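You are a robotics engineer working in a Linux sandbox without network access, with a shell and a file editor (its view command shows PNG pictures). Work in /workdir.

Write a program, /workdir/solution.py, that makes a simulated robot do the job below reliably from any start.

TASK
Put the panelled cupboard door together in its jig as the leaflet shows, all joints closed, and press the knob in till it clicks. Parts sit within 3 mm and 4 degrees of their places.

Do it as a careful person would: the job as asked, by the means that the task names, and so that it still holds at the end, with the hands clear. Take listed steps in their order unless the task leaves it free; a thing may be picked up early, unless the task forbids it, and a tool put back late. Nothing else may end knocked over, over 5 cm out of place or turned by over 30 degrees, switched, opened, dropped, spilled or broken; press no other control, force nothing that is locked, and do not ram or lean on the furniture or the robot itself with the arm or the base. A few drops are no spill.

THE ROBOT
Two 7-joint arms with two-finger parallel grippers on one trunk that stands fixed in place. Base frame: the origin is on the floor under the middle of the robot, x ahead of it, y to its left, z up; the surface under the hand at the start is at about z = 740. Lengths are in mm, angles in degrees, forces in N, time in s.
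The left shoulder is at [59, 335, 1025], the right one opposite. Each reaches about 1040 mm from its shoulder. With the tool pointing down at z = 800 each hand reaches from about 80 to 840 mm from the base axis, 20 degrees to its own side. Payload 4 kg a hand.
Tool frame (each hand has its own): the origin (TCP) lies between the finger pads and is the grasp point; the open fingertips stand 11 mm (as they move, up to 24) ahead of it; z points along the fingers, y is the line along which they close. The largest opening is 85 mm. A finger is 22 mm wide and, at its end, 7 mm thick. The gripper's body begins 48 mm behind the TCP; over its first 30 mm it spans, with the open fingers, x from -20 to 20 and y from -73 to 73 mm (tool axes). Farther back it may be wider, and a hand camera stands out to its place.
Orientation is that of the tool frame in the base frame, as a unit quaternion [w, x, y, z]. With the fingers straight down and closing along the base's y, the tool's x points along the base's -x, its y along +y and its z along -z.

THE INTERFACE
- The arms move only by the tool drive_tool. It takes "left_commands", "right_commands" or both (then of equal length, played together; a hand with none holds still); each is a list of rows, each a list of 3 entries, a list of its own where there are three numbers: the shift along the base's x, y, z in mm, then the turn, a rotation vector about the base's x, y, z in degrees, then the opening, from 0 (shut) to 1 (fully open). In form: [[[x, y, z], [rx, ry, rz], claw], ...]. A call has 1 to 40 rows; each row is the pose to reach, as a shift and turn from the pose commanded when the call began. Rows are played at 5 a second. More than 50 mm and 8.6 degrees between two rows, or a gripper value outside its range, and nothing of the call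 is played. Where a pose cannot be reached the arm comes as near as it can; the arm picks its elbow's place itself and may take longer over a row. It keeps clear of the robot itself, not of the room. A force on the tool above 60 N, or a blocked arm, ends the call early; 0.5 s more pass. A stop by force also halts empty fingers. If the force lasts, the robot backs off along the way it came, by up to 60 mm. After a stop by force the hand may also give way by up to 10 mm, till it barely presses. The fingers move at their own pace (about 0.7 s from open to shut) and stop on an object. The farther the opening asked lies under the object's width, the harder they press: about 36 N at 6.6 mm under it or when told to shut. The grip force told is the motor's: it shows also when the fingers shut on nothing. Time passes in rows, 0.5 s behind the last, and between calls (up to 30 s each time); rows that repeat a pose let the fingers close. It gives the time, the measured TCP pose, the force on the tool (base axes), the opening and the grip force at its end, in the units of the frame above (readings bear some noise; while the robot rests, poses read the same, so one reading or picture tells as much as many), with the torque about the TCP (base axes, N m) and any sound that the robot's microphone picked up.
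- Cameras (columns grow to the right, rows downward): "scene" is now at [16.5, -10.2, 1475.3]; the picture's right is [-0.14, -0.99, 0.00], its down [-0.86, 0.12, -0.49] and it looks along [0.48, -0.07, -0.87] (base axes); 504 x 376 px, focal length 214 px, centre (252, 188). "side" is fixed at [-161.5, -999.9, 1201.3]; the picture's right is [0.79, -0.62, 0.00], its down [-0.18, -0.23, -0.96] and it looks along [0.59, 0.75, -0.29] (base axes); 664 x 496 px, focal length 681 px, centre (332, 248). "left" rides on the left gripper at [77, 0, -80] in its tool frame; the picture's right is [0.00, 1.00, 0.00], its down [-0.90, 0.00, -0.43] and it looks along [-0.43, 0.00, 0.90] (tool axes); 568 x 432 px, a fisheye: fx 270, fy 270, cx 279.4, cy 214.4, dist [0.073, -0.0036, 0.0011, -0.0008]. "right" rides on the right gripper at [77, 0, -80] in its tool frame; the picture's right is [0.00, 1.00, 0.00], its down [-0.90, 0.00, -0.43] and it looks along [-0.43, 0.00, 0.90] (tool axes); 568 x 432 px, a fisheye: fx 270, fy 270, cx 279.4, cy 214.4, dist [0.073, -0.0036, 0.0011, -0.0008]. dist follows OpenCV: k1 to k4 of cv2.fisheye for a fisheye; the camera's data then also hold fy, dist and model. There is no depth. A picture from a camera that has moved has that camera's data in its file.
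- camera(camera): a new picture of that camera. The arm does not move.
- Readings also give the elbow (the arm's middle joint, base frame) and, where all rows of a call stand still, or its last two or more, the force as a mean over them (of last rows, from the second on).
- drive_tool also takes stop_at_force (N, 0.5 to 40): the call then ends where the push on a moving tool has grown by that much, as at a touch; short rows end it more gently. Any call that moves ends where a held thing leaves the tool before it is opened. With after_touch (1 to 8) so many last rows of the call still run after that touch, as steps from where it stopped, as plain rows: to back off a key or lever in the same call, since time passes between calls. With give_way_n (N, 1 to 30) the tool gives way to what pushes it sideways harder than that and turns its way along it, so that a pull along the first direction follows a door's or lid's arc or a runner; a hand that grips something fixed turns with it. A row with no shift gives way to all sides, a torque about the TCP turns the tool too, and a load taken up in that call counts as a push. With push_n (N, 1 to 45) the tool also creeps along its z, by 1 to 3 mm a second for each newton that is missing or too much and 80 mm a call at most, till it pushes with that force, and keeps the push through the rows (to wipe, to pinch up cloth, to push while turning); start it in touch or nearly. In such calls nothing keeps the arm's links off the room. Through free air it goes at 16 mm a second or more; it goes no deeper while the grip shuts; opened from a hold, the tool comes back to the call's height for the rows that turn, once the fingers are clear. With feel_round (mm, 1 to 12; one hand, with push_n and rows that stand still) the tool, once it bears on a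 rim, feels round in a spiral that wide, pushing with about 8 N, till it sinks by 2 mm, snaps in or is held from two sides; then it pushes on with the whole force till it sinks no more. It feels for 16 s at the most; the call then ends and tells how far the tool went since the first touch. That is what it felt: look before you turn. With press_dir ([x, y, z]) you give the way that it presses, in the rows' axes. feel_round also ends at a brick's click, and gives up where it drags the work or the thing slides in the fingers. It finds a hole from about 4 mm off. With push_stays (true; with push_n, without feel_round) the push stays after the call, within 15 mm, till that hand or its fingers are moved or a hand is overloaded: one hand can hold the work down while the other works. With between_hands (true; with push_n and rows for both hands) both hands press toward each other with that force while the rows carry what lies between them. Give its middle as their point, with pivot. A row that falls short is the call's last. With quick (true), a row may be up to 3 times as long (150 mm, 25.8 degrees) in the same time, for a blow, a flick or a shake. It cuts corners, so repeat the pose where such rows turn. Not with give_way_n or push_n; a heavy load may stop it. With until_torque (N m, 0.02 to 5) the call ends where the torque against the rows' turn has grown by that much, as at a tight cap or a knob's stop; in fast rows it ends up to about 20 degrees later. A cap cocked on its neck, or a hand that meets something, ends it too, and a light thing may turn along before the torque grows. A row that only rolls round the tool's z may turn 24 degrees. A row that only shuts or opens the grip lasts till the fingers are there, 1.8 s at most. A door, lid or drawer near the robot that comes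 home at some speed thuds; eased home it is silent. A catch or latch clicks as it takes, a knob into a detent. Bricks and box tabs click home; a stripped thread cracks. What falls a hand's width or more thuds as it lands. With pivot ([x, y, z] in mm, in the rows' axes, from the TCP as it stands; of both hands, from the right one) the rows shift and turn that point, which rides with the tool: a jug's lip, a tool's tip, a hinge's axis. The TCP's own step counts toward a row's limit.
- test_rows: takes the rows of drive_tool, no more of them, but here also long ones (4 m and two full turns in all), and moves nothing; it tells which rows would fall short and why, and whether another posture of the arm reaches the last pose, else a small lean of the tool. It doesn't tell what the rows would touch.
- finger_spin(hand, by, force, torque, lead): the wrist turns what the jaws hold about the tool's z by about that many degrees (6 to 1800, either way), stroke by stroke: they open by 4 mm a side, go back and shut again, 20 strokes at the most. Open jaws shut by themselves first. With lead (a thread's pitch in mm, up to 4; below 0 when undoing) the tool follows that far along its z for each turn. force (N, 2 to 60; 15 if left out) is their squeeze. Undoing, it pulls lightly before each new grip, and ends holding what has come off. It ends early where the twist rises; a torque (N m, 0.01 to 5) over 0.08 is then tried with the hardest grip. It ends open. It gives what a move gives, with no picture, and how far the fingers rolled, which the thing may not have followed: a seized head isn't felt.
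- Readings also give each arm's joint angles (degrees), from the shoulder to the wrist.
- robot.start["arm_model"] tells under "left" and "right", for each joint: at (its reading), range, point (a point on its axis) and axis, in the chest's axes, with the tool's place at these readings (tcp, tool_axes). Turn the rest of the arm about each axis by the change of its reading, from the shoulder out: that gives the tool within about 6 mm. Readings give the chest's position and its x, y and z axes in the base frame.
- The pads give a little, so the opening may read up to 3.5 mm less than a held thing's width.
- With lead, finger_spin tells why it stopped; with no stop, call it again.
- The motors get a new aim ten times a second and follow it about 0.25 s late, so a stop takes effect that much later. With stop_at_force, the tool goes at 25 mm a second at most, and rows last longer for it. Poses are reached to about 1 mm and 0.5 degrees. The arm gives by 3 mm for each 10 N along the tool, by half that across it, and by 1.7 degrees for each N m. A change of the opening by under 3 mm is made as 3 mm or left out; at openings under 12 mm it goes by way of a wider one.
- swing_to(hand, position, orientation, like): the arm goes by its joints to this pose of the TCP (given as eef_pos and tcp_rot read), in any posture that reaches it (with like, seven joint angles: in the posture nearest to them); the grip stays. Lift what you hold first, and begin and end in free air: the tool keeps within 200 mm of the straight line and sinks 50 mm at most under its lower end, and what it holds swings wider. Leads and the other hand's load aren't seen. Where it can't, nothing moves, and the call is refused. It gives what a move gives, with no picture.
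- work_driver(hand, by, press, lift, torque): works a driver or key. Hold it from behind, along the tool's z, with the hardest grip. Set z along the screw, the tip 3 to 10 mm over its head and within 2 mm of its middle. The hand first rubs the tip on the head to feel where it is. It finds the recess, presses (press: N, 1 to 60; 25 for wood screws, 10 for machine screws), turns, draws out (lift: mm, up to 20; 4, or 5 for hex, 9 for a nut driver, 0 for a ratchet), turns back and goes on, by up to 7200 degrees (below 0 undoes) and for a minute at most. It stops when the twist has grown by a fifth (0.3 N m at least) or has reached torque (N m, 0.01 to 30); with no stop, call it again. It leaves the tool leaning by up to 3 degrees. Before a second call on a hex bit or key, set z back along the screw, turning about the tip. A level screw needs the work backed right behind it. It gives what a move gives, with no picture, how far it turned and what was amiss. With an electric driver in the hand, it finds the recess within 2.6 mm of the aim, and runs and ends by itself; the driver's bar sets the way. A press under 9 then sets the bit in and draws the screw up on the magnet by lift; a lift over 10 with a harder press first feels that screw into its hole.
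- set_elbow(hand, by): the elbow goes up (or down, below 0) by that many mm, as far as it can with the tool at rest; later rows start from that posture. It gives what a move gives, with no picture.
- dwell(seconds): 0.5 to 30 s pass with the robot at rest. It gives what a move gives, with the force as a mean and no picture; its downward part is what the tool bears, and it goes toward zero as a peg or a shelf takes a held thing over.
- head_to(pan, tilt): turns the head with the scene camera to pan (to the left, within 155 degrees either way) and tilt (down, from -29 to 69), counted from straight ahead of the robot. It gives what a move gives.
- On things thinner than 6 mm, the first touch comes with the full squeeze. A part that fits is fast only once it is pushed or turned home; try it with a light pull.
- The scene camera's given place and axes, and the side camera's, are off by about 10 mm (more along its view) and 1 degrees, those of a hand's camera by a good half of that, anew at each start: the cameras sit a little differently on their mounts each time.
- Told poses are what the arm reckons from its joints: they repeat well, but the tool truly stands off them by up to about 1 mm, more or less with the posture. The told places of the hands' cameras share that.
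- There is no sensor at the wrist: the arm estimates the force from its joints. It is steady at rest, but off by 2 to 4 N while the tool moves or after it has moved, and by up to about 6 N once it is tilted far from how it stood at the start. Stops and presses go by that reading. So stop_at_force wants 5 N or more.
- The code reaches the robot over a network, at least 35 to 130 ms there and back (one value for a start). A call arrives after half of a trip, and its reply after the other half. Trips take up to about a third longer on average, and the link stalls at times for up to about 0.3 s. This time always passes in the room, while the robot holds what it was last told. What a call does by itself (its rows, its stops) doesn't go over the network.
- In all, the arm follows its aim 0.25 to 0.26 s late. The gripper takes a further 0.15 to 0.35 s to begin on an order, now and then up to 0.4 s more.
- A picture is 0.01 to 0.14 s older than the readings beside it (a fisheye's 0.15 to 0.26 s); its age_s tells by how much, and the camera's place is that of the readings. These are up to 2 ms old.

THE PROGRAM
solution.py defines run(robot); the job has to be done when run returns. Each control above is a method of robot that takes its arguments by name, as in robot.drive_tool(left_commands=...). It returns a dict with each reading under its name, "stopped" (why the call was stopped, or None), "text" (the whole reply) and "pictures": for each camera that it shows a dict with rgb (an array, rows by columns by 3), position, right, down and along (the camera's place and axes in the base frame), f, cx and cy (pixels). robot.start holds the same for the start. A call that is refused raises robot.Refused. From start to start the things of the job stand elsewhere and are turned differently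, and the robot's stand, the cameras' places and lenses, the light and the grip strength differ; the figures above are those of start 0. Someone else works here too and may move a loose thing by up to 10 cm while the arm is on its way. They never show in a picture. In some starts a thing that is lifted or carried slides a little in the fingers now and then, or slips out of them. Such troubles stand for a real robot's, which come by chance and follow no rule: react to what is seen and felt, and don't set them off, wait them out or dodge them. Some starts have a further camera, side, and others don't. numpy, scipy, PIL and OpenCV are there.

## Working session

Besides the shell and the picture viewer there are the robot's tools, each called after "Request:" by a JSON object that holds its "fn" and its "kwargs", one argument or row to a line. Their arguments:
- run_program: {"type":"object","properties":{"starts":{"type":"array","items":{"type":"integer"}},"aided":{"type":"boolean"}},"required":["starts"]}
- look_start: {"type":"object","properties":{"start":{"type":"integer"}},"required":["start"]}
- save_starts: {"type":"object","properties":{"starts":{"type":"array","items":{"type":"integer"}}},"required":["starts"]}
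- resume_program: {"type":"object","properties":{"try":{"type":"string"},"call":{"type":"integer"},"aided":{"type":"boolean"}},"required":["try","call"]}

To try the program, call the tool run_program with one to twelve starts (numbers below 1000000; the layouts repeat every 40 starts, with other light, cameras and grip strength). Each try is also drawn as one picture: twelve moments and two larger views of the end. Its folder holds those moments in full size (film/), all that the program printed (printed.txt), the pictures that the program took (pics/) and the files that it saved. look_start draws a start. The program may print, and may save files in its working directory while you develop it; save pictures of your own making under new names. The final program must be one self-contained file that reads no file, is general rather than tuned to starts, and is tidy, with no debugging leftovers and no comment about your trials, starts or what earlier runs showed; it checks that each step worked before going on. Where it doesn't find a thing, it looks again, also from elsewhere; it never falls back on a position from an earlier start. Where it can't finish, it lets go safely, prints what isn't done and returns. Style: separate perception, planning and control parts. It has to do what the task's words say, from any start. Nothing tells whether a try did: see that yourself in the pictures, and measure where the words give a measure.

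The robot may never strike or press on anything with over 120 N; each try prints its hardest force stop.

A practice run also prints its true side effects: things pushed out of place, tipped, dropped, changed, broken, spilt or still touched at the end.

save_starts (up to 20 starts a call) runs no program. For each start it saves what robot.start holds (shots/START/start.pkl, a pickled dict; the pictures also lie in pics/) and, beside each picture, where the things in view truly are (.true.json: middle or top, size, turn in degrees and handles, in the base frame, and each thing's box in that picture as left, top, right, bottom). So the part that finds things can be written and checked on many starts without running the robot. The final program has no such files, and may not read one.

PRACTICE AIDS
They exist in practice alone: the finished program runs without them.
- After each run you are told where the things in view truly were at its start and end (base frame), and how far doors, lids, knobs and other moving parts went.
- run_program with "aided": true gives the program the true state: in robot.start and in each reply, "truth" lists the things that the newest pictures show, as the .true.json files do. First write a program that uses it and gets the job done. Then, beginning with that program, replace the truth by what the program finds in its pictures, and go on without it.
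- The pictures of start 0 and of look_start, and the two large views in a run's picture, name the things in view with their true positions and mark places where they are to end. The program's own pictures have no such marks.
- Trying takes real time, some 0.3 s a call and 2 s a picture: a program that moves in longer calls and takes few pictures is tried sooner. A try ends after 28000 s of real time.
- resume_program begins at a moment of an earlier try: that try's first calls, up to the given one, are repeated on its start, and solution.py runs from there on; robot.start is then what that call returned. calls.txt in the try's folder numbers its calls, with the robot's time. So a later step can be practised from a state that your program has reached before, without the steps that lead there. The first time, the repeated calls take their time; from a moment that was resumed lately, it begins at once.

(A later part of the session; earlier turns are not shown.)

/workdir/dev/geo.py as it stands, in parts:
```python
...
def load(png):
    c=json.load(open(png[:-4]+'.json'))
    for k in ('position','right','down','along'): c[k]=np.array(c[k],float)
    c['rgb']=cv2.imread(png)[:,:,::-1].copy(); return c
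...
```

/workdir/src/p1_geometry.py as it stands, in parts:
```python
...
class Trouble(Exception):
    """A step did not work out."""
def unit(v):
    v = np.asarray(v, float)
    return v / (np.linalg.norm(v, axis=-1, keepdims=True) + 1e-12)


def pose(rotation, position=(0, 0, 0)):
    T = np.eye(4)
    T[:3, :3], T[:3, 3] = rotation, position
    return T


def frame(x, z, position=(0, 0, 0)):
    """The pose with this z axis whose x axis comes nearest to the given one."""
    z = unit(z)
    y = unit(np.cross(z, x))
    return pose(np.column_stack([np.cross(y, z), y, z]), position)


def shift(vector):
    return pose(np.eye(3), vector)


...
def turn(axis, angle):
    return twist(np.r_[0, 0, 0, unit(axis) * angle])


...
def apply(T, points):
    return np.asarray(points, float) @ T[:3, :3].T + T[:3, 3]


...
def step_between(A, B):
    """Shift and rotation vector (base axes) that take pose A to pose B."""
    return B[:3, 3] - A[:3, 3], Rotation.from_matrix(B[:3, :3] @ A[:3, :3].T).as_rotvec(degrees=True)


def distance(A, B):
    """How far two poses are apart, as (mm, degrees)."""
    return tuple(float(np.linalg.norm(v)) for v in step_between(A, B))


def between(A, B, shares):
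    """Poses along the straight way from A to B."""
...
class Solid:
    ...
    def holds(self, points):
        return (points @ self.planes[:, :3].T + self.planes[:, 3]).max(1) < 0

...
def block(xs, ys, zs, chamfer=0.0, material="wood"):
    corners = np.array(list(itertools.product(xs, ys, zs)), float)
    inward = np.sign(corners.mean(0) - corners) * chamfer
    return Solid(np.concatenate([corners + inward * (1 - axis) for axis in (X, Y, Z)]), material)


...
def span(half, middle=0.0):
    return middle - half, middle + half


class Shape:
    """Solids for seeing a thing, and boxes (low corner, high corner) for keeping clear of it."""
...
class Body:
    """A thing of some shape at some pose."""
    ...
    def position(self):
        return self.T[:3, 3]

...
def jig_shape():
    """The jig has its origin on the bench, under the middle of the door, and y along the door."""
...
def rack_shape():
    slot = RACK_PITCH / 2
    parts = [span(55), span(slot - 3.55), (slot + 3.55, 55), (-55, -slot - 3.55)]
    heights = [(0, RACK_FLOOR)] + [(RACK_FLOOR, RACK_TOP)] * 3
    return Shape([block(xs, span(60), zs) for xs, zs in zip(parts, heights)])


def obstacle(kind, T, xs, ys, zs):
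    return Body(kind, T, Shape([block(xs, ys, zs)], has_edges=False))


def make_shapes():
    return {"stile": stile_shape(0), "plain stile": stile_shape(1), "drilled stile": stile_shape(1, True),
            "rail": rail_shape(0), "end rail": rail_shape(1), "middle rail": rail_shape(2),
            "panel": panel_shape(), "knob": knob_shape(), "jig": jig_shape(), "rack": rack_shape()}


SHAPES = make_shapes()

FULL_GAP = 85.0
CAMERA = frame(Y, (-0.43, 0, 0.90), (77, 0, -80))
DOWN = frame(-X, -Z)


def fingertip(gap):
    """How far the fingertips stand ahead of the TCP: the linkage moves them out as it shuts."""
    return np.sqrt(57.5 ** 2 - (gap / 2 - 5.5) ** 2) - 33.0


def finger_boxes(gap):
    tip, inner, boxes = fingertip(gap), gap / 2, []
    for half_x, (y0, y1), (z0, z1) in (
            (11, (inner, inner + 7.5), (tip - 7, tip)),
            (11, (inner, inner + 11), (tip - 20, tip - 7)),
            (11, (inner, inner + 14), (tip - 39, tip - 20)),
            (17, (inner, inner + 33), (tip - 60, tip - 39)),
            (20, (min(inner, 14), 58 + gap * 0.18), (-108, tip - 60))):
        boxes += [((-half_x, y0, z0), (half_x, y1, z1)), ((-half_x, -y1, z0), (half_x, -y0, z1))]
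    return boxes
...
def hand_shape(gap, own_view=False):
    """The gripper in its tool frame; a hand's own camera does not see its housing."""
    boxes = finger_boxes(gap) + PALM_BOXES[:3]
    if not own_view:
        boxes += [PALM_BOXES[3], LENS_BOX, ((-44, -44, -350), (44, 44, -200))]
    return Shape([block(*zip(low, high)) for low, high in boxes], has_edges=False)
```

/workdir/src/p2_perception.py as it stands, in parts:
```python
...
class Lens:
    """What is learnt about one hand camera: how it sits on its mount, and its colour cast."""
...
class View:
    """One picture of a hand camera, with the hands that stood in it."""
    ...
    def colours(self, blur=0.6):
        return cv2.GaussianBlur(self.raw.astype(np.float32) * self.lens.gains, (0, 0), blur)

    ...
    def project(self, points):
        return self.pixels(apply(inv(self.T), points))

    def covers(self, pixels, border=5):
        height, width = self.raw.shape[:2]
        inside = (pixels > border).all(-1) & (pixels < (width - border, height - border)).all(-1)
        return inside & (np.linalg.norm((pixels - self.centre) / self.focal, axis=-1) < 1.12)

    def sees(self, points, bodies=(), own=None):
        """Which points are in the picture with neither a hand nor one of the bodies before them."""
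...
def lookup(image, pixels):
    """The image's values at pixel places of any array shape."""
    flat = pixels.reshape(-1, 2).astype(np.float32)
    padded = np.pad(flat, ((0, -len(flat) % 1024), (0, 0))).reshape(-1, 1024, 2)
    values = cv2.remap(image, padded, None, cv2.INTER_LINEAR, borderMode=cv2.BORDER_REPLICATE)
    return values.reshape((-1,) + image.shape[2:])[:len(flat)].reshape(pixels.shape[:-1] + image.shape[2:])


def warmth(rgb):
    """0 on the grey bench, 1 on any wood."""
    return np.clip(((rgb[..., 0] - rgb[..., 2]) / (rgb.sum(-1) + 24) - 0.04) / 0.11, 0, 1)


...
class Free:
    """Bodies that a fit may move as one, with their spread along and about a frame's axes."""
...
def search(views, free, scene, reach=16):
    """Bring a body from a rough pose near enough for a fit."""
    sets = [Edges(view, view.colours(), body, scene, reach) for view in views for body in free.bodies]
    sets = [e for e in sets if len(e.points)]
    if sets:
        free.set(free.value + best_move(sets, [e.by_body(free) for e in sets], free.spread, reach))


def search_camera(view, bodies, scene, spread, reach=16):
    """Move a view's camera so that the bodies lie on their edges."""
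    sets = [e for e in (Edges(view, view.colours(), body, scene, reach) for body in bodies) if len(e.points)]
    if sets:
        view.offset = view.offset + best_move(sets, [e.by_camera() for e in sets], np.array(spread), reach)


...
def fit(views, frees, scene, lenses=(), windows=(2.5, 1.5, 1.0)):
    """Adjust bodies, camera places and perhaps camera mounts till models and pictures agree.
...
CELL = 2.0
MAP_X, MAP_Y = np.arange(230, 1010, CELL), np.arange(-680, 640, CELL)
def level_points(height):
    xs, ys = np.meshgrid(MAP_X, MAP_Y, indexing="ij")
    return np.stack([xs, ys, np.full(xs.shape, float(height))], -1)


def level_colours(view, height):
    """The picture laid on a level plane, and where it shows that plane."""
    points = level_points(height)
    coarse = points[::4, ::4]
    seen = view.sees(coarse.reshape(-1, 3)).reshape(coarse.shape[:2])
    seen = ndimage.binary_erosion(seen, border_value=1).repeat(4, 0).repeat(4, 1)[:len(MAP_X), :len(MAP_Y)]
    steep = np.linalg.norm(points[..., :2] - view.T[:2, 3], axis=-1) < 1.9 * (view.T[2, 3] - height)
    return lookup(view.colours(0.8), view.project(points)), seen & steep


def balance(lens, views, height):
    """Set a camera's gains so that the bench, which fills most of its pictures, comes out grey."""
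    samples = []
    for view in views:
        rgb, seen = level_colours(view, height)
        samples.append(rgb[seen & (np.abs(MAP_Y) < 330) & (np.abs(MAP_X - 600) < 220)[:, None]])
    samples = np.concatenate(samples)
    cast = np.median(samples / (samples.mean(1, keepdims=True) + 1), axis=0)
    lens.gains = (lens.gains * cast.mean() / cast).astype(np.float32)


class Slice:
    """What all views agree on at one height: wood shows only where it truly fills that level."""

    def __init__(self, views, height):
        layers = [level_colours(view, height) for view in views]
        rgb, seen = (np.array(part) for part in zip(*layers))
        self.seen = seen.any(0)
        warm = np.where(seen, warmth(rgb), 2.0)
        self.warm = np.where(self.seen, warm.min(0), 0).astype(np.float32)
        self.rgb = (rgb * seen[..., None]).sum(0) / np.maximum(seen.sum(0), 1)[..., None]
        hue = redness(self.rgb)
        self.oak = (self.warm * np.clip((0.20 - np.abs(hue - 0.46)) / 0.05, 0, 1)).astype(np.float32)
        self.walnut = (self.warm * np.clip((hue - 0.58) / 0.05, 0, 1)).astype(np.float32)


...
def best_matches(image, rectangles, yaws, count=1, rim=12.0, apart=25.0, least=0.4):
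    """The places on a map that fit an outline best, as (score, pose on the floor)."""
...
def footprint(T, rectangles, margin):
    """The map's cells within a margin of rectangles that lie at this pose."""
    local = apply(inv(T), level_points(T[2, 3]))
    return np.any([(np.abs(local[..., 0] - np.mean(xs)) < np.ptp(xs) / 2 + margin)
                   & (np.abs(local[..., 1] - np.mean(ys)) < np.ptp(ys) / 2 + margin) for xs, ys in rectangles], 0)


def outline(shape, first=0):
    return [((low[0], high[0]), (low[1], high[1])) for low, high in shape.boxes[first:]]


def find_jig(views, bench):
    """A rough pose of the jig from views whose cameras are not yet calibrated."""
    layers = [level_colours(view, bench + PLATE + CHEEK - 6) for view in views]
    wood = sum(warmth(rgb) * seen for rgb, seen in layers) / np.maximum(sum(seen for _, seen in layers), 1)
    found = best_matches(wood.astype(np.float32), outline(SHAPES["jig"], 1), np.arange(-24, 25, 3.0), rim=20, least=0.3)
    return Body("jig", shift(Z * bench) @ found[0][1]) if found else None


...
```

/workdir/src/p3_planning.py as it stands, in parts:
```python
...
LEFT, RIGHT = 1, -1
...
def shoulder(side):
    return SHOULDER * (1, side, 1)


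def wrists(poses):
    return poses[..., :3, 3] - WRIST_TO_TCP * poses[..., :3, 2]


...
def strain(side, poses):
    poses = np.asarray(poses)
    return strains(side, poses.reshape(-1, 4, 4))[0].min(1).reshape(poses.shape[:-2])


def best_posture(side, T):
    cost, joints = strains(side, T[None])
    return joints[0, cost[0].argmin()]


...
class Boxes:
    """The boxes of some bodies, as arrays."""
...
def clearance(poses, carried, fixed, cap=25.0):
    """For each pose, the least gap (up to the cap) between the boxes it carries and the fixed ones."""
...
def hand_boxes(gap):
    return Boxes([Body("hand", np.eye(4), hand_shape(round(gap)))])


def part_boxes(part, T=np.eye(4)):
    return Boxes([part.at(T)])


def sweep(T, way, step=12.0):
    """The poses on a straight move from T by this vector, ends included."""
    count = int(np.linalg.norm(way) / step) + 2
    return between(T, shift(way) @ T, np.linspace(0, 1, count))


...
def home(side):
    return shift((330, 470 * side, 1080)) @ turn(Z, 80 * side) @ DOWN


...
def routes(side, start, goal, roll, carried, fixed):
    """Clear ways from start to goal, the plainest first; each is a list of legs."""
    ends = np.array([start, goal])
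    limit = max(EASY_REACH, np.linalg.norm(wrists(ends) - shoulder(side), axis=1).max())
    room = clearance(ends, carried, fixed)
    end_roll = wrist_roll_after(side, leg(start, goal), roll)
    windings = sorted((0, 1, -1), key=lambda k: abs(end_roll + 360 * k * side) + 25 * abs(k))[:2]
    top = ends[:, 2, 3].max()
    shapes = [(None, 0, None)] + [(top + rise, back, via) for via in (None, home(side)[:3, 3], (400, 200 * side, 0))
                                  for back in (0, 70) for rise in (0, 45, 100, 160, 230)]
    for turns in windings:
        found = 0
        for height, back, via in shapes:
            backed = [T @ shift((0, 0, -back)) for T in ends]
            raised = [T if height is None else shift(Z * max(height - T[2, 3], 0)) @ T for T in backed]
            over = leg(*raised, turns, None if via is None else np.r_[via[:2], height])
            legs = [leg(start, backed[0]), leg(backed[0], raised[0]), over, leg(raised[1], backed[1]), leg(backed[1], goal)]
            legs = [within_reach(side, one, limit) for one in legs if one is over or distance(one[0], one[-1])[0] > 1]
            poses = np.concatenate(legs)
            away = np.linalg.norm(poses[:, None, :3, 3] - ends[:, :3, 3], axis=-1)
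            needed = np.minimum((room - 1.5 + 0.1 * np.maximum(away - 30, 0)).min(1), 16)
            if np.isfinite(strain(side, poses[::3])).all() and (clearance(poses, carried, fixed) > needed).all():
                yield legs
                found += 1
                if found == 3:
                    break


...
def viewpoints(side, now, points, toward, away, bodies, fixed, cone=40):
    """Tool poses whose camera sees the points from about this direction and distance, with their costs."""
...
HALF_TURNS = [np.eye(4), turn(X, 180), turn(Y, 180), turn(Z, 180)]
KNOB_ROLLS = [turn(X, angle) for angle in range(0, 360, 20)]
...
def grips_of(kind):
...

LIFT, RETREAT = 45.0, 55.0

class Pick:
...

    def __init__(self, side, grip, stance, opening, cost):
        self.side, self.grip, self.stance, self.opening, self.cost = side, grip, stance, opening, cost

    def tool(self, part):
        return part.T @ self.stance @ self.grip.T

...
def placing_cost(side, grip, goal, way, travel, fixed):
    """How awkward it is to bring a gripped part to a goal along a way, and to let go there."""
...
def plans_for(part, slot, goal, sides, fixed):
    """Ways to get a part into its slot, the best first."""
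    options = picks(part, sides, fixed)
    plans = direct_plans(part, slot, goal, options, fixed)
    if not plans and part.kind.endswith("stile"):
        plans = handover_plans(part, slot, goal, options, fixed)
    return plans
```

```bash
cd /workdir; python - <<'EOF'
s=open('src/p1_geometry.py').read()
s=s.replace('''def obstacle(kind''','''def shelf_shape():
    """The shelf behind the jig, from the foot of its front edge, with room for the leaflet that leans on it."""
    solids = [block((0, 210), span(250), (62, 78))] + [block((10.4, 190), span(8.6, y), (0, 62)) for y in (-230, 230)]
    leaflet = [((x, -212, low), (210, 212, high)) for x, low, high in ((22, 78, 160), (73, 160, 250), (129, 250, 350))]
    return Shape(solids, [(s.vertices.min(0), s.vertices.max(0)) for s in solids] + leaflet, 10.0)


def obstacle(kind''')
s=s.replace('''"jig": jig_shape(), "rack": rack_shape()}''','''"jig": jig_shape(), "rack": rack_shape(),
            "shelf": shelf_shape()}''')
s=s.replace('''SHAPES = make_shapes()
''','''SHAPES = make_shapes()
BENCH = 740.0


class Scene:
    """What stands where: the jig, things that are not to be touched, loose parts, and the door so far."""

    def __init__(self):
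        self.jig = self.rack = None
        self.furniture, self.clutter, self.loose, self.door = [], [], [], {}
        self.bench = obstacle("bench", shift(Z * BENCH), (0, 1400), span(1400), (-200, 0))

    def standing(self):
        return [body for body in (self.jig, self.rack) if body] + self.furniture + list(self.door.values())

    def things(self, without=None):
        return self.standing() + [body for body in self.loose if body is not without]

    def obstacles(self, without=None):
        return [self.bench] + self.clutter + self.things(without)
''')
open('src/p1_geometry.py','w').write(s)
EOF
cat >> dev/dbg.py <<'EOF'
import json
def truth(s):
    T={}
    for f in glob.glob(f'/workdir/shots/{s}/pics/*.true.json'):
        for t in json.load(open(f))['things']: T[(t['name'],tuple(t['centre']))]=t
    return list(T.values())
def truth_scene(s):
    T=truth(s); sc=Scene()
    pan=sorted([t['centre'] for t in T if 'panel' in t['name']])
    jx=round((pan[0][0]-13)/50)*50+18
    if len(pan)==1 and False: pass
    jy=pan[0][1]+275
    sc.jig=Body('jig',shift((jx,jy,740))); sc.rack=Body('rack',shift((jx+30,jy-275,740)))
    sc.furniture=[Body('shelf',shift((jx+210.6,jy+30,740)))]
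    sc.clutter=[obstacle('clutter',shift((jx-45,jy-457,740)),span(180),span(85),(0,45)),obstacle('clutter',shift((jx-170,jy+120,740)),span(20),span(20),(0,22))]
    for x in (-5,65): sc.loose.append(Body('panel',frame(-Y,-X,(jx+x,jy-275,808.5))))
    for t in T:
        n=t['name']
        if 'stile' in n: sc.loose.append(Body('plain stile' if 'plain' in n else 'drilled stile',shift(t['centre'])@turn(Z,t['yaw'])))
        elif 'rail' in n: sc.loose.append(Body('middle rail' if 'double' in n else 'end rail',shift(t['centre'])@turn(Z,t['yaw']-90)))
        elif 'knob' in n:
            R=turn(Z,t['yaw']+30)@turn(Y,90-t['tilt']); sc.loose.append(Body('knob',shift(t['centre'])@R@shift((-10.5,0,0))))
    return sc
EOF
cat > /tmp/t.py <<'EOF'
exec(open('/workdir/dev/dbg.py').read())
import sys
for s in range(int(sys.argv[1]),int(sys.argv[2])):
    sc=truth_scene(s); out=[]; t0=time.time()
    if len(sc.loose)!=8: print(s,'incomplete truth',[b.kind for b in sc.loose])
    for stage in STAGES:
        todo=list(stage)
        while todo:
            best=[]
            for name in todo:
                slot=SLOTS[name]
                for part in [b for b in sc.loose if b.kind==slot.kind]:
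                    fixed=Boxes(sc.obstacles(part))
                    P=plans_for(part,slot,sc.jig.T@slot.T,(LEFT,RIGHT),fixed)
                    best+=P[:1]
            if best:
                p=min(best,key=lambda p:p.cost); name=p.slot.name; sc.loose.remove(p.part)
                tl=np.degrees(np.arccos(-p.pick.tool(p.part)[2,2]))
                out.append('%s%s%d/%.1f'%(''.join(w[0] for w in name.split()),'L' if p.pick.side>0 else 'R',tl,p.cost))
            else:
                name=todo[0]; out.append(''.join(w[0] for w in name.split())+'--NONE')
                c=[b for b in sc.loose if b.kind==SLOTS[name].kind]
                if c: sc.loose.remove(c[0])
            todo.remove(name); sc.door[name]=Body(SLOTS[name].kind,sc.jig.T@SLOTS[name].T)
    print(s,sc.jig.position[:2],' '.join(out),'%.0fs'%(time.time()-t0),flush=True)
EOF
(OMP_NUM_THREADS=1 python /tmp/t.py 0 20 > /tmp/o1 2>&1 & OMP_NUM_THREADS=1 python /tmp/t.py 20 40 > /tmp/o2 2>&1; wait); cat /tmp/o1 /tmp/o2
```

```text
0 [618. -40.] bsL20/2.4 mrR45/0.0 rrR45/0.2 lrR30/1.5 rpR0/0.0 lpR12/0.1 tsL20/2.0 kR16/0.1 5s
1 [618.  10.] bsL20/2.4 mrR45/0.0 rrR45/0.2 lrR30/0.9 rpR12/0.0 lpR24/0.1 tsL0/2.3 k--NONE 5s
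2 [618. -90.] bsL20/2.4 mrR30/0.2 lrR15/0.3 rr--NONE rpR0/0.0 lpR12/0.0 tsL0/2.2 kR16/0.1 5s
3 [568. -40.] bsL20/2.0 mrL45/0.1 lrR45/0.3 rrR0/2.6 rpR0/0.0 lpR12/0.0 tsL20/2.5 kL16/0.1 5s
4 [718.  10.] bsL20/2.5 mrR45/0.0 rrR30/0.3 lrL30/0.4 rpR36/0.8 lp--NONE tsL0/2.8 kL16/0.1 4s
5 [618. -40.] bsL20/1.9 mrR45/0.0 rrR45/0.5 lrR15/0.6 rpR0/0.0 lpR12/0.1 tsL20/2.4 k--NONE 5s
6 [668. -40.] bsL20/2.4 rrR45/0.0 mrR45/0.0 lr--NONE rpR12/0.1 lpR24/0.3 tsL20/2.4 kR16/0.1 4s
7 [618. -40.] bsL20/2.0 mrR45/0.0 rrR45/0.0 lr--NONE rpR0/0.0 lpR12/0.1 tsL20/2.4 k--NONE 4s
8 [668.  60.] bsL20/2.4 mrL45/0.0 rrR30/0.3 lr--NONE rpR24/0.2 lpR36/1.4 tsL20/2.4 k--NONE 4s
9 [618. -40.] bsL20/2.5 rrR45/0.0 lrR45/0.3 mr--NONE rpR0/0.0 lpR12/0.1 tsL20/2.4 k--NONE 4s
10 [618. -90.] bsL20/2.3 lrR45/0.1 rrR45/0.8 mr--NONE rpR0/0.0 lpR12/0.0 tsL0/2.2 kR16/0.1 5s
11 [568.  10.] bsL20/2.4 mrR30/0.5 rrL45/0.6 lrR30/1.3 rpR0/0.0 lpR12/0.0 tsL20/2.4 k--NONE 5s
12 [568.  10.] bsL20/2.5 mrR30/0.1 rrL45/0.6 lrR30/1.3 rpR0/0.0 lpR12/0.0 tsL0/2.2 kL14/0.3 5s
13 [718. -40.] bsL20/1.9 mrR30/0.2 lrR30/0.4 rrR30/0.4 rpR24/0.7 lpR36/3.5 tsL20/2.8 kL16/0.1 3s
14 [668.  10.] bsL20/2.4 rrR30/0.2 mrR30/0.2 lr--NONE rpR24/0.1 lpR24/0.8 tsL0/2.5 k--NONE 4s
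15 [668.  10.] bsL20/2.3 mrR45/0.0 rrR30/0.5 lrR45/0.8 rpR24/0.1 lpR24/0.8 tsL20/2.0 k--NONE 4s
16 [718.  10.] bsL20/2.0 rrR45/0.0 mrR30/0.1 lrR15/1.6 rpR36/0.8 lp--NONE tsL0/2.8 kL16/0.1 3s
17 [618. -90.] bsL20/1.9 lrL45/0.0 mrR45/0.2 rrL30/2.1 rpR0/0.0 lpR12/0.0 tsL0/2.2 kR16/0.1 5s
18 [568.  10.] bsL20/2.4 rrR45/0.1 mrR30/0.2 lrR30/1.3 rpR0/0.0 lpR12/0.0 tsL20/2.4 k--NONE 5s
19 [618.  10.] bsL20/2.4 rrR45/0.0 mrR30/0.1 lrR30/0.8 rpR12/0.0 lpR24/0.1 tsL20/2.3 kL16/0.1 4s
20 [618. -40.] bsL20/2.4 rrR45/0.0 mrR30/0.2 lrR30/0.4 rpR0/0.0 lpR12/0.1 tsL0/2.2 kR16/0.1 5s
21 [668.  10.] bsL20/2.4 lrL45/0.0 mrR45/0.0 rrR45/0.3 rpR24/0.1 lpR24/0.8 tsL20/2.6 k--NONE 4s
22 [668.  60.] bsL20/1.9 lrL45/0.0 mrR30/0.2 rrL45/3.6 rpR24/0.2 lpR36/1.4 tsL20/2.4 k--NONE 4s
23 [568. -40.] bsL20/2.4 mrR45/0.0 lrR30/0.5 rr--NONE rpR0/0.0 lpR12/0.0 tsL20/2.0 kR16/0.1 5s
24 [568.  10.] bsL20/2.4 mrL30/0.2 lrL45/0.6 rrR0/1.7 rpR0/0.0 lpR12/0.0 tsL20/2.4 k--NONE 5s
25 [718. -90.] bsL20/2.5 lrR45/0.1 mrR30/0.2 rr--NONE rpR24/0.5 lpR36/2.8 ts--NONE kR16/0.1 3s
26 [718. -90.] bsL20/2.4 rrR45/0.1 mrR30/0.2 lrR30/0.3 rpR24/0.5 lpR36/2.8 tsL0/2.5 kR16/0.1 3s
27 [668. -90.] bsL20/1.9 rrR45/0.0 mrR30/0.3 lr--NONE rpR12/0.0 lpR24/0.2 tsL20/2.4 k--NONE 4s
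28 [568.  10.] bsL20/2.0 rrR45/0.3 lrR30/1.5 mr--NONE rpR0/0.0 lpR12/0.0 tsL20/2.0 k--NONE 5s
29 [618.  10.] bsL20/1.9 mrR30/0.1 rrR45/0.2 lrR15/1.7 rpR12/0.0 lpR24/0.1 tsL0/2.3 k--NONE 5s
30 [618. -40.] bsL20/2.0 mrR45/0.0 lrR45/0.3 rr--NONE rpR0/0.0 lpR12/0.1 tsL20/2.0 k--NONE 5s
31 [568. -40.] bsL20/2.0 mrR45/0.0 lrR30/0.9 rrR0/3.7 rpR0/0.0 lpR12/0.0 tsL0/2.2 kR16/0.6 5s
32 [618.  10.] bsL20/2.4 mrL45/0.0 lrL45/0.5 rrR30/0.7 rpR12/0.0 lpR24/0.1 tsR20/2.3 kL16/0.1 5s
33 [568.  60.] bsL20/2.4 rrR45/0.1 mrR45/0.2 lrR45/1.5 rpR0/0.0 lpR24/0.1 tsL20/2.0 kL16/0.1 5s
34 [568.  60.] bsL20/2.4 mrL45/0.0 lrL54/0.5 rrR30/0.5 rpR0/0.0 lpR24/0.1 tsL20/2.0 kL16/0.1 5s
35 [ 668. -140.] bsL20/2.4 mrR45/0.0 lrR45/0.0 rrR45/0.3 rpR0/0.0 lpR24/0.1 tsL0/2.2 kR16/0.1 5s
36 [668.  60.] bsL20/2.0 lrL45/0.0 mrR30/0.2 rr--NONE rpR24/0.2 lpR36/1.4 tsL0/2.5 k--NONE 4s
37 [618. -90.] bsL20/2.3 mrR30/0.1 lrR15/0.3 rrR0/2.3 rpR0/0.0 lpR12/0.0 tsL20/2.0 k--NONE 5s
38 [618. -40.] bsL20/1.9 lrL45/0.0 mrR30/0.3 rrL45/5.4 rpR0/0.0 lpR12/0.1 tsL20/2.0 kR16/0.1 4s
39 [568. -40.] bsL20/2.0 mrR30/0.2 lrR45/0.3 rrR0/2.6 rpR0/0.0 lpR12/0.0 tsL20/2.0 kR16/0.1 5s
```

```bash
cd /workdir; python - <<'EOF'
s=open('src/p2_perception.py').read()
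a=s.index('def level_colours('); b=s.index('def balance(')
s=s[:a]+'''def level_colours(view, height, bodies=()):
    """The picture laid on a level plane, and where it shows that plane."""
    points = level_points(height)
    coarse = points[::4, ::4]
    seen = view.sees(coarse.reshape(-1, 3), bodies).reshape(coarse.shape[:2])
    seen = ndimage.binary_erosion(seen, border_value=1).repeat(4, 0).repeat(4, 1)[:len(MAP_X), :len(MAP_Y)]
    steep = np.linalg.norm(points[..., :2] - view.T[:2, 3], axis=-1) < 1.9 * (view.T[2, 3] - height)
    return lookup(view.colours(0.8), view.project(points)), seen & steep


'''+s[b:]
s=s.replace('''def balance(lens, views, height):''','''def balance(lens, views):''').replace('''        rgb, seen = level_colours(view, height)
        samples''','''        rgb, seen = level_colours(view, BENCH)
        samples''')
s=s.replace('''    def __init__(self, views, height):
        layers = [level_colours(view, height) for view in views]''','''    def __init__(self, views, height, bodies=()):
        layers = [level_colours(view, height, bodies) for view in views]''')
a=s.index('def find_jig(')
s=s[:a]+'''def find_jig(views):
    """A rough pose of the jig from views whose cameras are not yet calibrated."""
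    layers = [level_colours(view, BENCH + PLATE + CHEEK - 4) for view in views]
    wood = sum(warmth(rgb) * seen for rgb, seen in layers) / np.maximum(sum(seen for _, seen in layers), 1)
    found = best_matches(wood.astype(np.float32), outline(SHAPES["jig"], 1), np.arange(-24, 25, 3.0), rim=20, least=0.3)
    return Body("jig", shift(Z * BENCH) @ found[0][1]) if found else None


def calibrate(views, jig, lenses):
    """Learn the cameras' mounts and the jig's pose from views of the jig from many sides."""
    free = Free(jig, [8, 8, 0.15, 0.05, 0.05, 2])
    for spread in ([6, 6, 8, 0.7, 0.7, 1.5], [2, 2, 3, 0.3, 0.3, 0.5]):
        for view in views:
            search_camera(view, [jig], [jig], spread)
        fit(views, [free], [jig], lenses, (2.5,))
        for view in views:
            view.offset = np.zeros(6)
    fit(views, [free], [jig], lenses)
    return free.match


FLAT = (3, 3, 0.2, 0.1, 0.1, 2.5)
ANYHOW = (4, 4, 4, 7, 7, 5)
SURE = 0.6


def nearest_views(views, body, things, count=6):
    """The views that show most of a body, and largest."""
    others = [thing for thing in things if thing is not body]
    points = apply(body.T, body.shape.skin[::len(body.shape.skin) // 24 + 1])
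    worth = [view.sees(points, others).mean() / np.linalg.norm(view.T[:3, 3] - body.position) for view in views]
    return [views[k] for k in np.argsort(worth)[::-1][:count] if worth[k] > 0]


def locate(views, body, things, spread, axes=None, reach=16):
    """Fit a body to the views from a rough pose; gives the share of its edges that were found."""
    views = nearest_views(views, body, things)
    free = Free(body, spread, axes)
    if reach:
        search(views, free, things, reach)
    fit(views, [free], things)
    return free.match if free.count > 20 else 0.0


def likeliest(views, guesses, things):
    """Of several (body, spread, handicap) guesses, the body that fits best, if any does."""
    scored = [(locate(views, body, things, spread), handicap, body) for body, spread, handicap in guesses]
    scored = [(match - handicap, body) for match, handicap, body in scored if match > SURE]
    return max(scored, key=lambda pair: pair[0])[1] if scored else None


def find_furniture(views, scene):
    """Find the shelf behind the jig and the rack beside it."""
    shelf = Body("shelf", scene.jig.T @ shift((210, 30, 0)))
    locate(views, shelf, [scene.jig], (10, 10, 0.2, 0.1, 0.1, 1))
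    scene.furniture = [shelf]
    level = Slice(views, BENCH + RACK_TOP - 4)
    guesses = best_matches(level.oak, outline(SHAPES["rack"])[:1], np.arange(-20, 21, 5.0), count=3, least=0.3)
    for _, T in guesses:
        rack = Body("rack", shift(Z * BENCH) @ T)
        if locate(views, rack, scene.standing() + racked_panels(rack), (6, 4, 0.2, 0.1, 0.1, 2.5)) > SURE:
            scene.rack = rack
            return


def racked_panels(rack):
    return [Body("panel", rack.T @ frame(-Y, -X, (x, 0, RACK_FLOOR + PANEL_HEIGHT / 2))) for x in span(RACK_PITCH / 2)]


def bar_guesses(kind, T):
    """A bar whose outline is at T lies flat, or stands on its edge, or leans on something."""
    return [(Body(kind, shift(Z * (BENCH + THICKNESS / 2)) @ T), FLAT, 0.0),
            (Body(kind, shift(Z * (BENCH + WIDTH / 2)) @ T @ turn(X, 90)), FLAT, 0.05),
            (Body(kind, shift(Z * (BENCH + THICKNESS / 2 + 6)) @ T), ANYHOW, 0.1)]


def find_bars(views, image, kind, count, things):
    """Up to so many stiles or rails on a map of wood; what is found is wiped off the map."""
    found, shape = [], outline(SHAPES[kind])
    for _, T in best_matches(image, shape, np.arange(0, 180, 3.0), count + 2, apart=8, least=0.45):
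        if len(found) == count:
            break
        guesses = bar_guesses(kind, T)
        bar = guesses[0][0]
        if locate(views, bar, things + found, FLAT) < 0.82:
            bar = likeliest(views, guesses, things + found)
        if bar:
            found.append(bar)
            image[footprint(bar.T if abs(bar.T[2, 2]) > 0.7 else T, shape, 5)] = 0
    return found


KNOB_LYING = shift(Z * (BENCH + 14)) @ turn(Y, 14)


def knob_guesses(place):
    """A knob whose blot is at this place lies with its pin to some side, or stands on its head."""
    centre = shift(np.r_[place[:2], 0])
    lying = [centre @ turn(Z, yaw) @ shift(-5 * X) @ KNOB_LYING for yaw in range(0, 360, 45)]
    standing = centre @ shift(Z * (BENCH + 10.5)) @ turn(Y, -90)
    return [(Body("knob", T), (3, 3, 1.5, 6, 6, 16), 0.0) for T in lying] + [(Body("knob", standing), (3, 3, 1, 3, 3, 1), 0.0)]


def blots(mask, least, most=np.inf):
    """The map's cells of each connected patch whose area lies between the bounds."""
    labels, count = ndimage.label(ndimage.binary_opening(mask))
    patches = [labels == k + 1 for k in range(count)]
    return sorted((p for p in patches if least < p.sum() * CELL ** 2 < most), key=np.sum, reverse=True)


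def knob_places(level, unexplained):
    patches = blots((level.warm > 0.35) & unexplained, 160, 1500)
    patches = [p for p in patches if level.walnut[p].mean() > 0.5 * level.warm[p].mean()]
    return [level_points(BENCH + 12)[patch].mean(0) for patch in patches]


def unexplained(scene, margin):
    """The part of the map, before the shelf's back, that no known thing covers."""
    free = np.broadcast_to((MAP_X < scene.jig.position[0] + 260)[:, None], (len(MAP_X), len(MAP_Y))).copy()
    for body in scene.things():
        for low, high in body.shape.boxes[body.kind == "jig":]:
            corners = apply(body.T, list(itertools.product(*zip(low, high))))
            if corners[:, 2].min() < BENCH + 30:
                free &= ~footprint(*floor_rectangle(corners), margin)
    return free


def floor_rectangle(points):
    """The smallest rectangle on the floor under the points, as a pose and an outline."""
    centre, size, angle = cv2.minAreaRect(points[:, :2].astype(np.float32))
    return shift((*centre, 0)) @ turn(Z, angle), [(span(size[0] / 2), span(size[1] / 2))]


def find_clutter(level, scene):
    """Boxes round everything coloured on the bench that is not a known thing."""
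    clutter = []
    for patch in blots((level.warm > 0.4) & unexplained(scene, 9), 300):
        T, [(xs, ys)] = floor_rectangle(level_points(0)[patch])
        height = 48 if min(xs[1], ys[1]) > 40 else 24
        clutter.append(obstacle("clutter", shift(Z * BENCH) @ T, span(xs[1] + 2), span(ys[1] + 2), (0, height)))
    return clutter


# ---- Telling the parts apart -------------------------------------------------

def edge_face(bar, side, across):
    """Points on one of a bar's two long edges: stations along it by the given places across it."""
    reach = bar.shape.boxes[0, 1, 0] - 8
    grid = np.broadcast_arrays(np.linspace(-reach, reach, 24)[:, None], side * (WIDTH / 2 + 0.1), np.array(across)[None])
    return apply(bar.T, np.stack(grid, -1))


def groove_sign(views, bar, side, things):
    """Whether an edge is grooved (1) or plain (-1); 0 where no view shows it well enough."""
    across = np.arange(-8, 8.1, 0.5)
    points, votes = edge_face(bar, side, across), []
    for view in views:
        pixels = view.project(points)
        along, over = unit(np.gradient(pixels[:, 16], axis=0)), pixels[:, -1] - pixels[:, 0]
        tall = np.abs(over[:, 0] * along[:, 1] - over[:, 1] * along[:, 0])
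        good = (tall > 12) & view.sees(points[:, ::8].reshape(-1, 3), things, bar).reshape(len(points), -1).all(1)
        if good.sum() >= 6:
            shade = np.log(lookup(view.colours(0.4), pixels[good]).mean((0, 2)) + 6)
            votes.append((tall[good].mean(), groove_depth(across, shade)))
    if not votes:
        return 0
    depth = max(votes)[1]
    return 1 if depth > 0.16 else -1 if depth < 0.08 else 0


def groove_depth(across, shade):
    """How much darker the middle of an edge gets than the line between its lips."""
    lips = [shade[np.abs(across - place) <= 1].mean() for place in (-6, 6)]
    return float((np.interp(across, (-6, 6), lips) - shade)[np.abs(across) <= 3.5].max())


def hole_sign(views, stile, things):
    """Whether the stile, if it lies so, shows its hole (1), plainly does not (-1), or that is unseen (0)."""
    angles = np.radians(np.arange(0, 360, 45))
    circle = np.column_stack([np.cos(angles), np.sin(angles), 0 * angles])
    points = apply(stile.T, HOLE_PLACE + 0.2 * Z + np.concatenate([1.2 * circle, 7.5 * circle]))
    shades = []
    for view in views:
        sight = view.T[:3, 3] - points.mean(0)
        if unit(sight) @ stile.T[:3, 2] > 0.5 and np.linalg.norm(sight) < 400 and view.sees(points, things, stile).all():
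            grey = lookup(view.colours(0.4), view.project(points)).mean(1)
            shades.append(grey[:8].mean() / np.median(grey[8:]))
    return 0 if not shades else 1 if np.median(shades) < 0.75 else -1
'''
open('src/p2_perception.py','w').write(s)

s=open('src/p3_planning.py').read()
s=s.replace('''    shapes = [(None, 0, None)] + [(top + rise, back, via) for via in (None, home(side)[:3, 3], (400, 200 * side, 0))
                                  for back in (0, 70) for rise in (0, 45, 100, 160, 230)]
''','''    backs = [(T, shift(-70 * T[:3, 2]) @ T, shift(-60 * X) @ T) for T in ends]
    shapes = [(None, 0, 0, None)] + [
        (top + rise, out, into, via) for via in (None, home(side)[:3, 3], (400, 200 * side, 0))
        for out, into in ((0, 0), (1, 0), (0, 1), (1, 1), (2, 0), (0, 2)) for rise in (0, 45, 100, 160, 230)]
''').replace('''        for height, back, via in shapes:
            backed = [T @ shift((0, 0, -back)) for T in ends]
''','''        for height, out, into, via in shapes:
            backed = [backs[0][out], backs[1][into]]
''')
s=s.replace('''    def __init__(self, side, grip, stance, opening, cost):
        self.side, self.grip, self.stance, self.opening, self.cost = side, grip, stance, opening, cost
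''','''    def __init__(self, side, grip, stance, opening, cost):
        self.side, self.grip, self.stance, self.opening, self.cost = side, grip, stance, opening, cost
''').replace("LIFT, RETREAT = 45.0, 55.0","LIFT, RETREAT = 34.0, 55.0")
s+='''

def brace_for(stile, side, presser, fixed):
    """The best tool pose for holding the top stile while the other hand, at these poses, presses the knob."""
    others = Boxes([Body("hand", T, hand_shape(40)) for T in presser])
    options = []
    for grip, place in itertools.product(grips_of(stile.kind), (0, 110)):
        tool = stile.T @ shift(X * place) @ grip.T
        offset = abs(grip.T[0, 3] + place - HOLE_PLACE[0])
        if grip.width < WIDTH and tool[2, 2] < -0.5 and abs(grip.T[0, 3] + place) < STILE_LENGTH / 2 - 14:
            coming = sweep(tool, -tool[:3, 2] * RETREAT, 28)
            opened = hand_boxes(grip.width + 14)
            if clearance(coming, opened, fixed).min() > 3 and clearance(coming, opened, others).min() > 9:
                options.append((strain(side, coming).max() + offset / 40 + (1 + tool[2, 2]), tool))
    options = [option for option in options if np.isfinite(option[0])]
    return min(options, key=lambda option: option[0]) if options else (np.inf, None)


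# ---- Laying a part down where it is handier ----------------------------------

def free_spots(part, jig, fixed):
    """Roomy places on the bench before the jig where the part could lie: a few for each way it may point."""
    rest = KNOB_LYING if part.kind == "knob" else shift(Z * (BENCH + THICKNESS / 2))
    origin = jig.position * (1, 1, 0)
    places = origin + np.array(list(itertools.product(range(-240, 60, 25), range(-330, 400, 25), [0])))
    spots = []
    for yaw in range(0, 360, 30):
        poses = np.array([shift(place) for place in places]) @ turn(Z, yaw) @ rest
        nearest = places[:, 0] + apply(turn(Z, yaw), part.shape.skin)[:, 0].min()
        room = clearance(shift(Z * 0.5) @ poses, part_boxes(part), fixed, cap=70)
        worth = room / 35 - (np.linalg.norm(places[:, :2] - (480, 0), axis=1) / 230) ** 2
        worth[(room < 18) | (nearest < origin[0] - 262)] = -np.inf
        for _ in range(3):
            k = worth.argmax()
            if np.isfinite(worth[k]):
                spots.append((worth[k], poses[k]))
                worth[np.linalg.norm(places - places[k], axis=1) < 110] = -np.inf
    return sorted(spots, key=lambda spot: -spot[0])


def lying_ways(part):
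    """The turns of a part that leave it lying as before."""
    return KNOB_ROLLS if part.kind == "knob" else HALF_TURNS[:2]


def best_laying(part, options, spot, fixed):
    """The pick, and the part's pose at the spot, with which it is laid there most easily."""
    best = (np.inf, None, None)
    for pick in options:
        if pick.cost >= best[0]:
            break
        for way in lying_ways(part):
            tool = spot @ way @ pick.grip.T
            if tool[2, 2] < -0.5 and abs(tool[2, 1]) < 0.2:
                cost = pick.cost + placing_cost(pick.side, pick.grip, shift(Z) @ spot @ way, -Z, 20, fixed)
                if cost < best[0]:
                    best = (cost, pick, spot @ way)
    return best


def shifts_for(part, options, scene, onward):
    """Ways (cost, pick, new pose) to lay a part elsewhere; onward tells what the rest would cost from there."""
    others = [body for body in scene.obstacles(part) if body is not scene.bench]
    fixed, found = Boxes(scene.obstacles(part)), []
    for worth, spot in free_spots(part, scene.jig, Boxes(others)):
        cost, pick, goal = best_laying(part, options[:30], spot, fixed)
        if pick:
            found.append((cost - worth + 2 * min(onward(part.at(goal)), 8), pick, goal))
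            if len(found) >= 8 and min(option[0] for option in found) < options[0].cost + 1:
                break
    return sorted(found, key=lambda option: option[0])
'''
open('src/p3_planning.py','w').write(s)
EOF
cat > src/p4_control.py <<'EOF'


# =============================================================================
# Control
# =============================================================================

class Lost(Trouble):
    """A part has left the fingers."""


class Rig:
    """The robot's two hands and their latest readings."""

    def __init__(self, robot):
        self.robot = robot
        self.hands = {side: Hand(self, side) for side in (LEFT, RIGHT)}
        self.at_rest = False
        self.read(robot.start)

    def read(self, reply):
        for hand in self.hands.values():
            hand.read(reply)

    def call(self, control, **arguments):
        try:
            reply = getattr(self.robot, control)(**arguments)
        except self.robot.Refused as refusal:
            raise Trouble(f"{control} was refused: {refusal}") from refusal
        if "left_eef_pos" in reply:
            self.read(reply)
            self.at_rest = control == "dwell"
        return reply

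    def rest(self):
        if not self.at_rest:
            self.call("dwell", seconds=0.5)


def limb(start, end, radius):
    return obstacle("hand", frame(X + 0.01 * Y, end - start, start), span(radius), span(radius),
                    (-radius / 2, np.linalg.norm(end - start) + radius / 2))


class Hand:
    """One arm with its gripper and camera, and the part that it holds."""

    def __init__(self, rig, side):
        self.rig, self.side, self.name = rig, side, "left" if side == LEFT else "right"
        self.lens, self.claw = Lens(), 1.0
        self.load = self.grip = self.held = None

    @property
    def other(self):
        return self.rig.hands[-self.side]

    def read(self, reply):
        w, x, y, z = reply[self.name + "_tcp_rot"]
        self.T = pose(Rotation.from_quat([x, y, z, w]).as_matrix(), reply[self.name + "_eef_pos"])
        self.gap = min(reply[self.name + "_finger_gap"], FULL_GAP)
        self.force = np.array(reply[self.name + "_contact_force"], float)
        self.joints = np.array(reply[self.name + "_joint angles"], float)
        self.elbow = np.array(reply[self.name + "_elbow"], float)
        if self.load:
            self.load.T = self.T @ self.held

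    def bodies(self, own_view=False):
        wrist = wrists(self.T)
        return [Body("hand", self.T, hand_shape(round(self.gap), own_view)),
                limb(wrist, self.elbow, 46), limb(self.elbow, shoulder(self.side), 48)]

    def boxes(self):
        """The gripper and its load, in the tool's frame."""
        gripper = Body("hand", np.eye(4), hand_shape(round(self.gap)))
        return Boxes([gripper] + ([self.load.at(self.held)] if self.load else []))

    def tool_for(self, T):
        """The tool pose that puts the held part at T."""
        return T @ inv(self.held)

    def look(self):
        self.rig.rest()
        picture = self.rig.call("camera", camera=self.name)["pictures"][self.name]
        return View(picture, self.lens, self.bodies(own_view=True) + self.other.bodies())

    # ---- Rows ----

    def rows(self, poses):
        """Rows from the present pose; a turn past half a circle goes on growing."""
        rows, last = [], np.zeros(3)
        for T in poses:
            move, spin = step_between(self.T, T)
            last = min((spin + k * 360 * unit(spin) for k in (0, -1, 1)), key=lambda s: np.linalg.norm(s - last))
            rows.append([move.round(3).tolist(), last.round(4).tolist(), self.claw])
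        return {self.name + "_commands": rows}

    def reaches(self, poses):
        poses = np.asarray(poses)
        reply = self.rig.call("test_rows", **self.rows(spaced(np.concatenate([[self.T], poses]), 130, 22)[-40:]))
        return "fall short" not in reply["text"]

    def play(self, poses, **options):
        """Drive through the poses; gives why the call was stopped, if it was."""
        reply = self.rig.call("drive_tool", **self.rows(poses), **options)
        if self.load and self.gap < self.grip.width - 7:
            part, self.load = self.load, None
            raise Lost(f"the {part.kind} slipped out of the {self.name} hand")
        return reply

    def follow(self, poses):
        """Go through free air along close poses."""
        rows = spaced(np.concatenate([[self.T], poses]), 40, 6.8)
        pieces = max(-(-len(rows) // 30), int(sum(distance(a, b)[1] for a, b in zip(rows, rows[1:])) // 95) + 1)
        for piece in np.array_split(rows, pieces):
            stopped = self.play(spaced(np.concatenate([[self.T], piece]), 44, 7.4))["stopped"]
            length, angle = distance(self.T, piece[-1])
            if stopped or length > 25 or angle > 8:
                raise Trouble(f"the {self.name} hand did not get through: {stopped or 'it fell short'}")

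    def settle(self, goal, within=0.25):
        """Take out what is left of the way to a near pose."""
        for _ in range(3):
            length, angle = distance(self.T, goal)
            if length < within and angle < 0.4 * within:
                return
            self.follow([goal])
        length, angle = distance(self.T, goal)
        if length > 2.5 or angle > 1.2:
            raise Trouble(f"the {self.name} hand stays {length:.1f} mm and {angle:.1f} degrees short")

    def feel(self, goal, force=8.0, step=4.0):
        """Go straight toward a pose till something is touched; tells whether that happened."""
        rows = spaced(np.array([self.T, goal]), step, 2.0)
        return any(self.play(piece, stop_at_force=force)["stopped"] for piece in np.array_split(rows, -(-len(rows) // 40)))

    def reset_posture(self):
        """Swing the joints back to an easy posture for the present pose."""
        easy = best_posture(self.side, self.T)
        if np.abs(easy - self.joints).max() > 45:
            x, y, z, w = Rotation.from_matrix(self.T[:3, :3]).as_quat()
            self.rig.call("swing_to", hand=self.name, position=self.T[:3, 3].tolist(),
                          orientation=[w, x, y, z], like=easy.tolist())

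    # ---- Fingers ----

    def open(self, gap):
        self.load = None
        if self.claw > 0 and abs(gap - self.gap) < 3:
            return
        self.claw = float(min(gap, FULL_GAP) / FULL_GAP)
        self.play([self.T] * 4)

    def shut(self, width):
        """Shut the fingers; tells whether they stopped on something this wide."""
        self.claw = 0.0
        self.play([self.T] * 5)
        return -4.0 < self.gap - width < 2.5

    def carry(self, part, grip):
        """From now on the part rides with this hand, centred and squared up by the pads."""
        held = inv(self.T) @ part.T @ grip.T
        squared = frame(np.cross(Y, held[:3, 2]), held[:3, 2] * (1, 0, 1), held[:3, 3] * (1, 0, 1))
        self.load, self.grip, self.held = part, grip, squared @ inv(grip.T)
        part.T = self.T @ self.held


def spaced(poses, step, angle):
    """Poses at even steps along a path, at most so far apart, without its first."""
    gaps = np.array([distance(a, b) for a, b in zip(poses, poses[1:])])
    effort = np.r_[0, np.cumsum((gaps / (step, angle)).max(1) + 1e-9)]
    count = int(np.ceil(effort[-1]))
    places = np.interp(np.arange(1, count + 1) * effort[-1] / count, effort, np.arange(len(poses)))
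    firsts = np.minimum(places.astype(int), len(poses) - 2)
    return np.array([between(poses[k], poses[k + 1], [place - k])[0] for k, place in zip(firsts, places)])


class Pilot:
    """Takes the hands through free air, clear of the scene and of each other."""

    def __init__(self, rig, scene):
        self.rig, self.scene = rig, scene

    def obstacles(self, hand):
        return Boxes(self.scene.obstacles(hand.load) + hand.other.bodies()[:2])

    def try_travel(self, hand, goal, then=()):
        """Go to the goal if there is a clear way after which the arm also reaches the further poses."""
        for legs in routes(hand.side, hand.T, goal, hand.joints[6], hand.boxes(), self.obstacles(hand)):
            if hand.reaches(np.concatenate(legs + [np.reshape(then, (-1, 4, 4))])):
                for one in legs:
                    hand.follow(one)
                return True
        return False

    def travel(self, hand, goal, then=()):
        """As try_travel; failing that, with the other hand out of the way, and from an easy posture."""
        if self.try_travel(hand, goal, then):
            return
        if hand.other.claw > 0 and self.park(hand.other) and self.try_travel(hand, goal, then):
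            return
        if not (self.park(hand) and self.try_travel(hand, goal, then)):
            raise Trouble(f"the {hand.name} hand finds no way to {goal[:3, 3].round()}")

    def park(self, hand):
        """Take a hand home, or at least up to its side, and ease its posture."""
        goals = [home(hand.side), pose(hand.T[:3, :3], home(hand.side)[:3, 3] + 120 * X)]
        if distance(hand.T, goals[0]) < (20, 0) or any(self.try_travel(hand, goal) for goal in goals):
            hand.reset_posture()
            return True
        return False

    def take_post(self, hands, points, toward, away, cone=40):
        """Bring whichever hand is best placed to where it sees the points from about this direction."""
        posts = [(cost, hand.side, T) for hand in hands for cost, T in viewpoints(
            hand.side, hand.T, points, toward, away, self.scene.things() + hand.other.bodies()[:1] * (hand.other.claw == 0),
            self.obstacles(hand) if hand.other.claw == 0 else Boxes(self.scene.obstacles()), cone)]
        posts.sort(key=lambda post: post[0])
        for _ in range(2):
            for _, side, T in posts[:6]:
                hand = self.rig.hands[side]
                hand.open(FULL_GAP)
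                if self.try_travel(hand, T):
                    return hand
            for hand in self.rig.hands.values():
                if hand.claw > 0:
                    self.park(hand)
        return None

    def view_of(self, points, toward, away, hands=None, cone=40):
        """A list with one such view, or an empty one where no hand gets there."""
        hands = [hand for hand in hands or self.rig.hands.values() if hand.claw > 0]
        hand = self.take_post(hands, points, toward, away, cone)
        return [hand.look()] if hand else []
EOF
```

```text
(no output)
```

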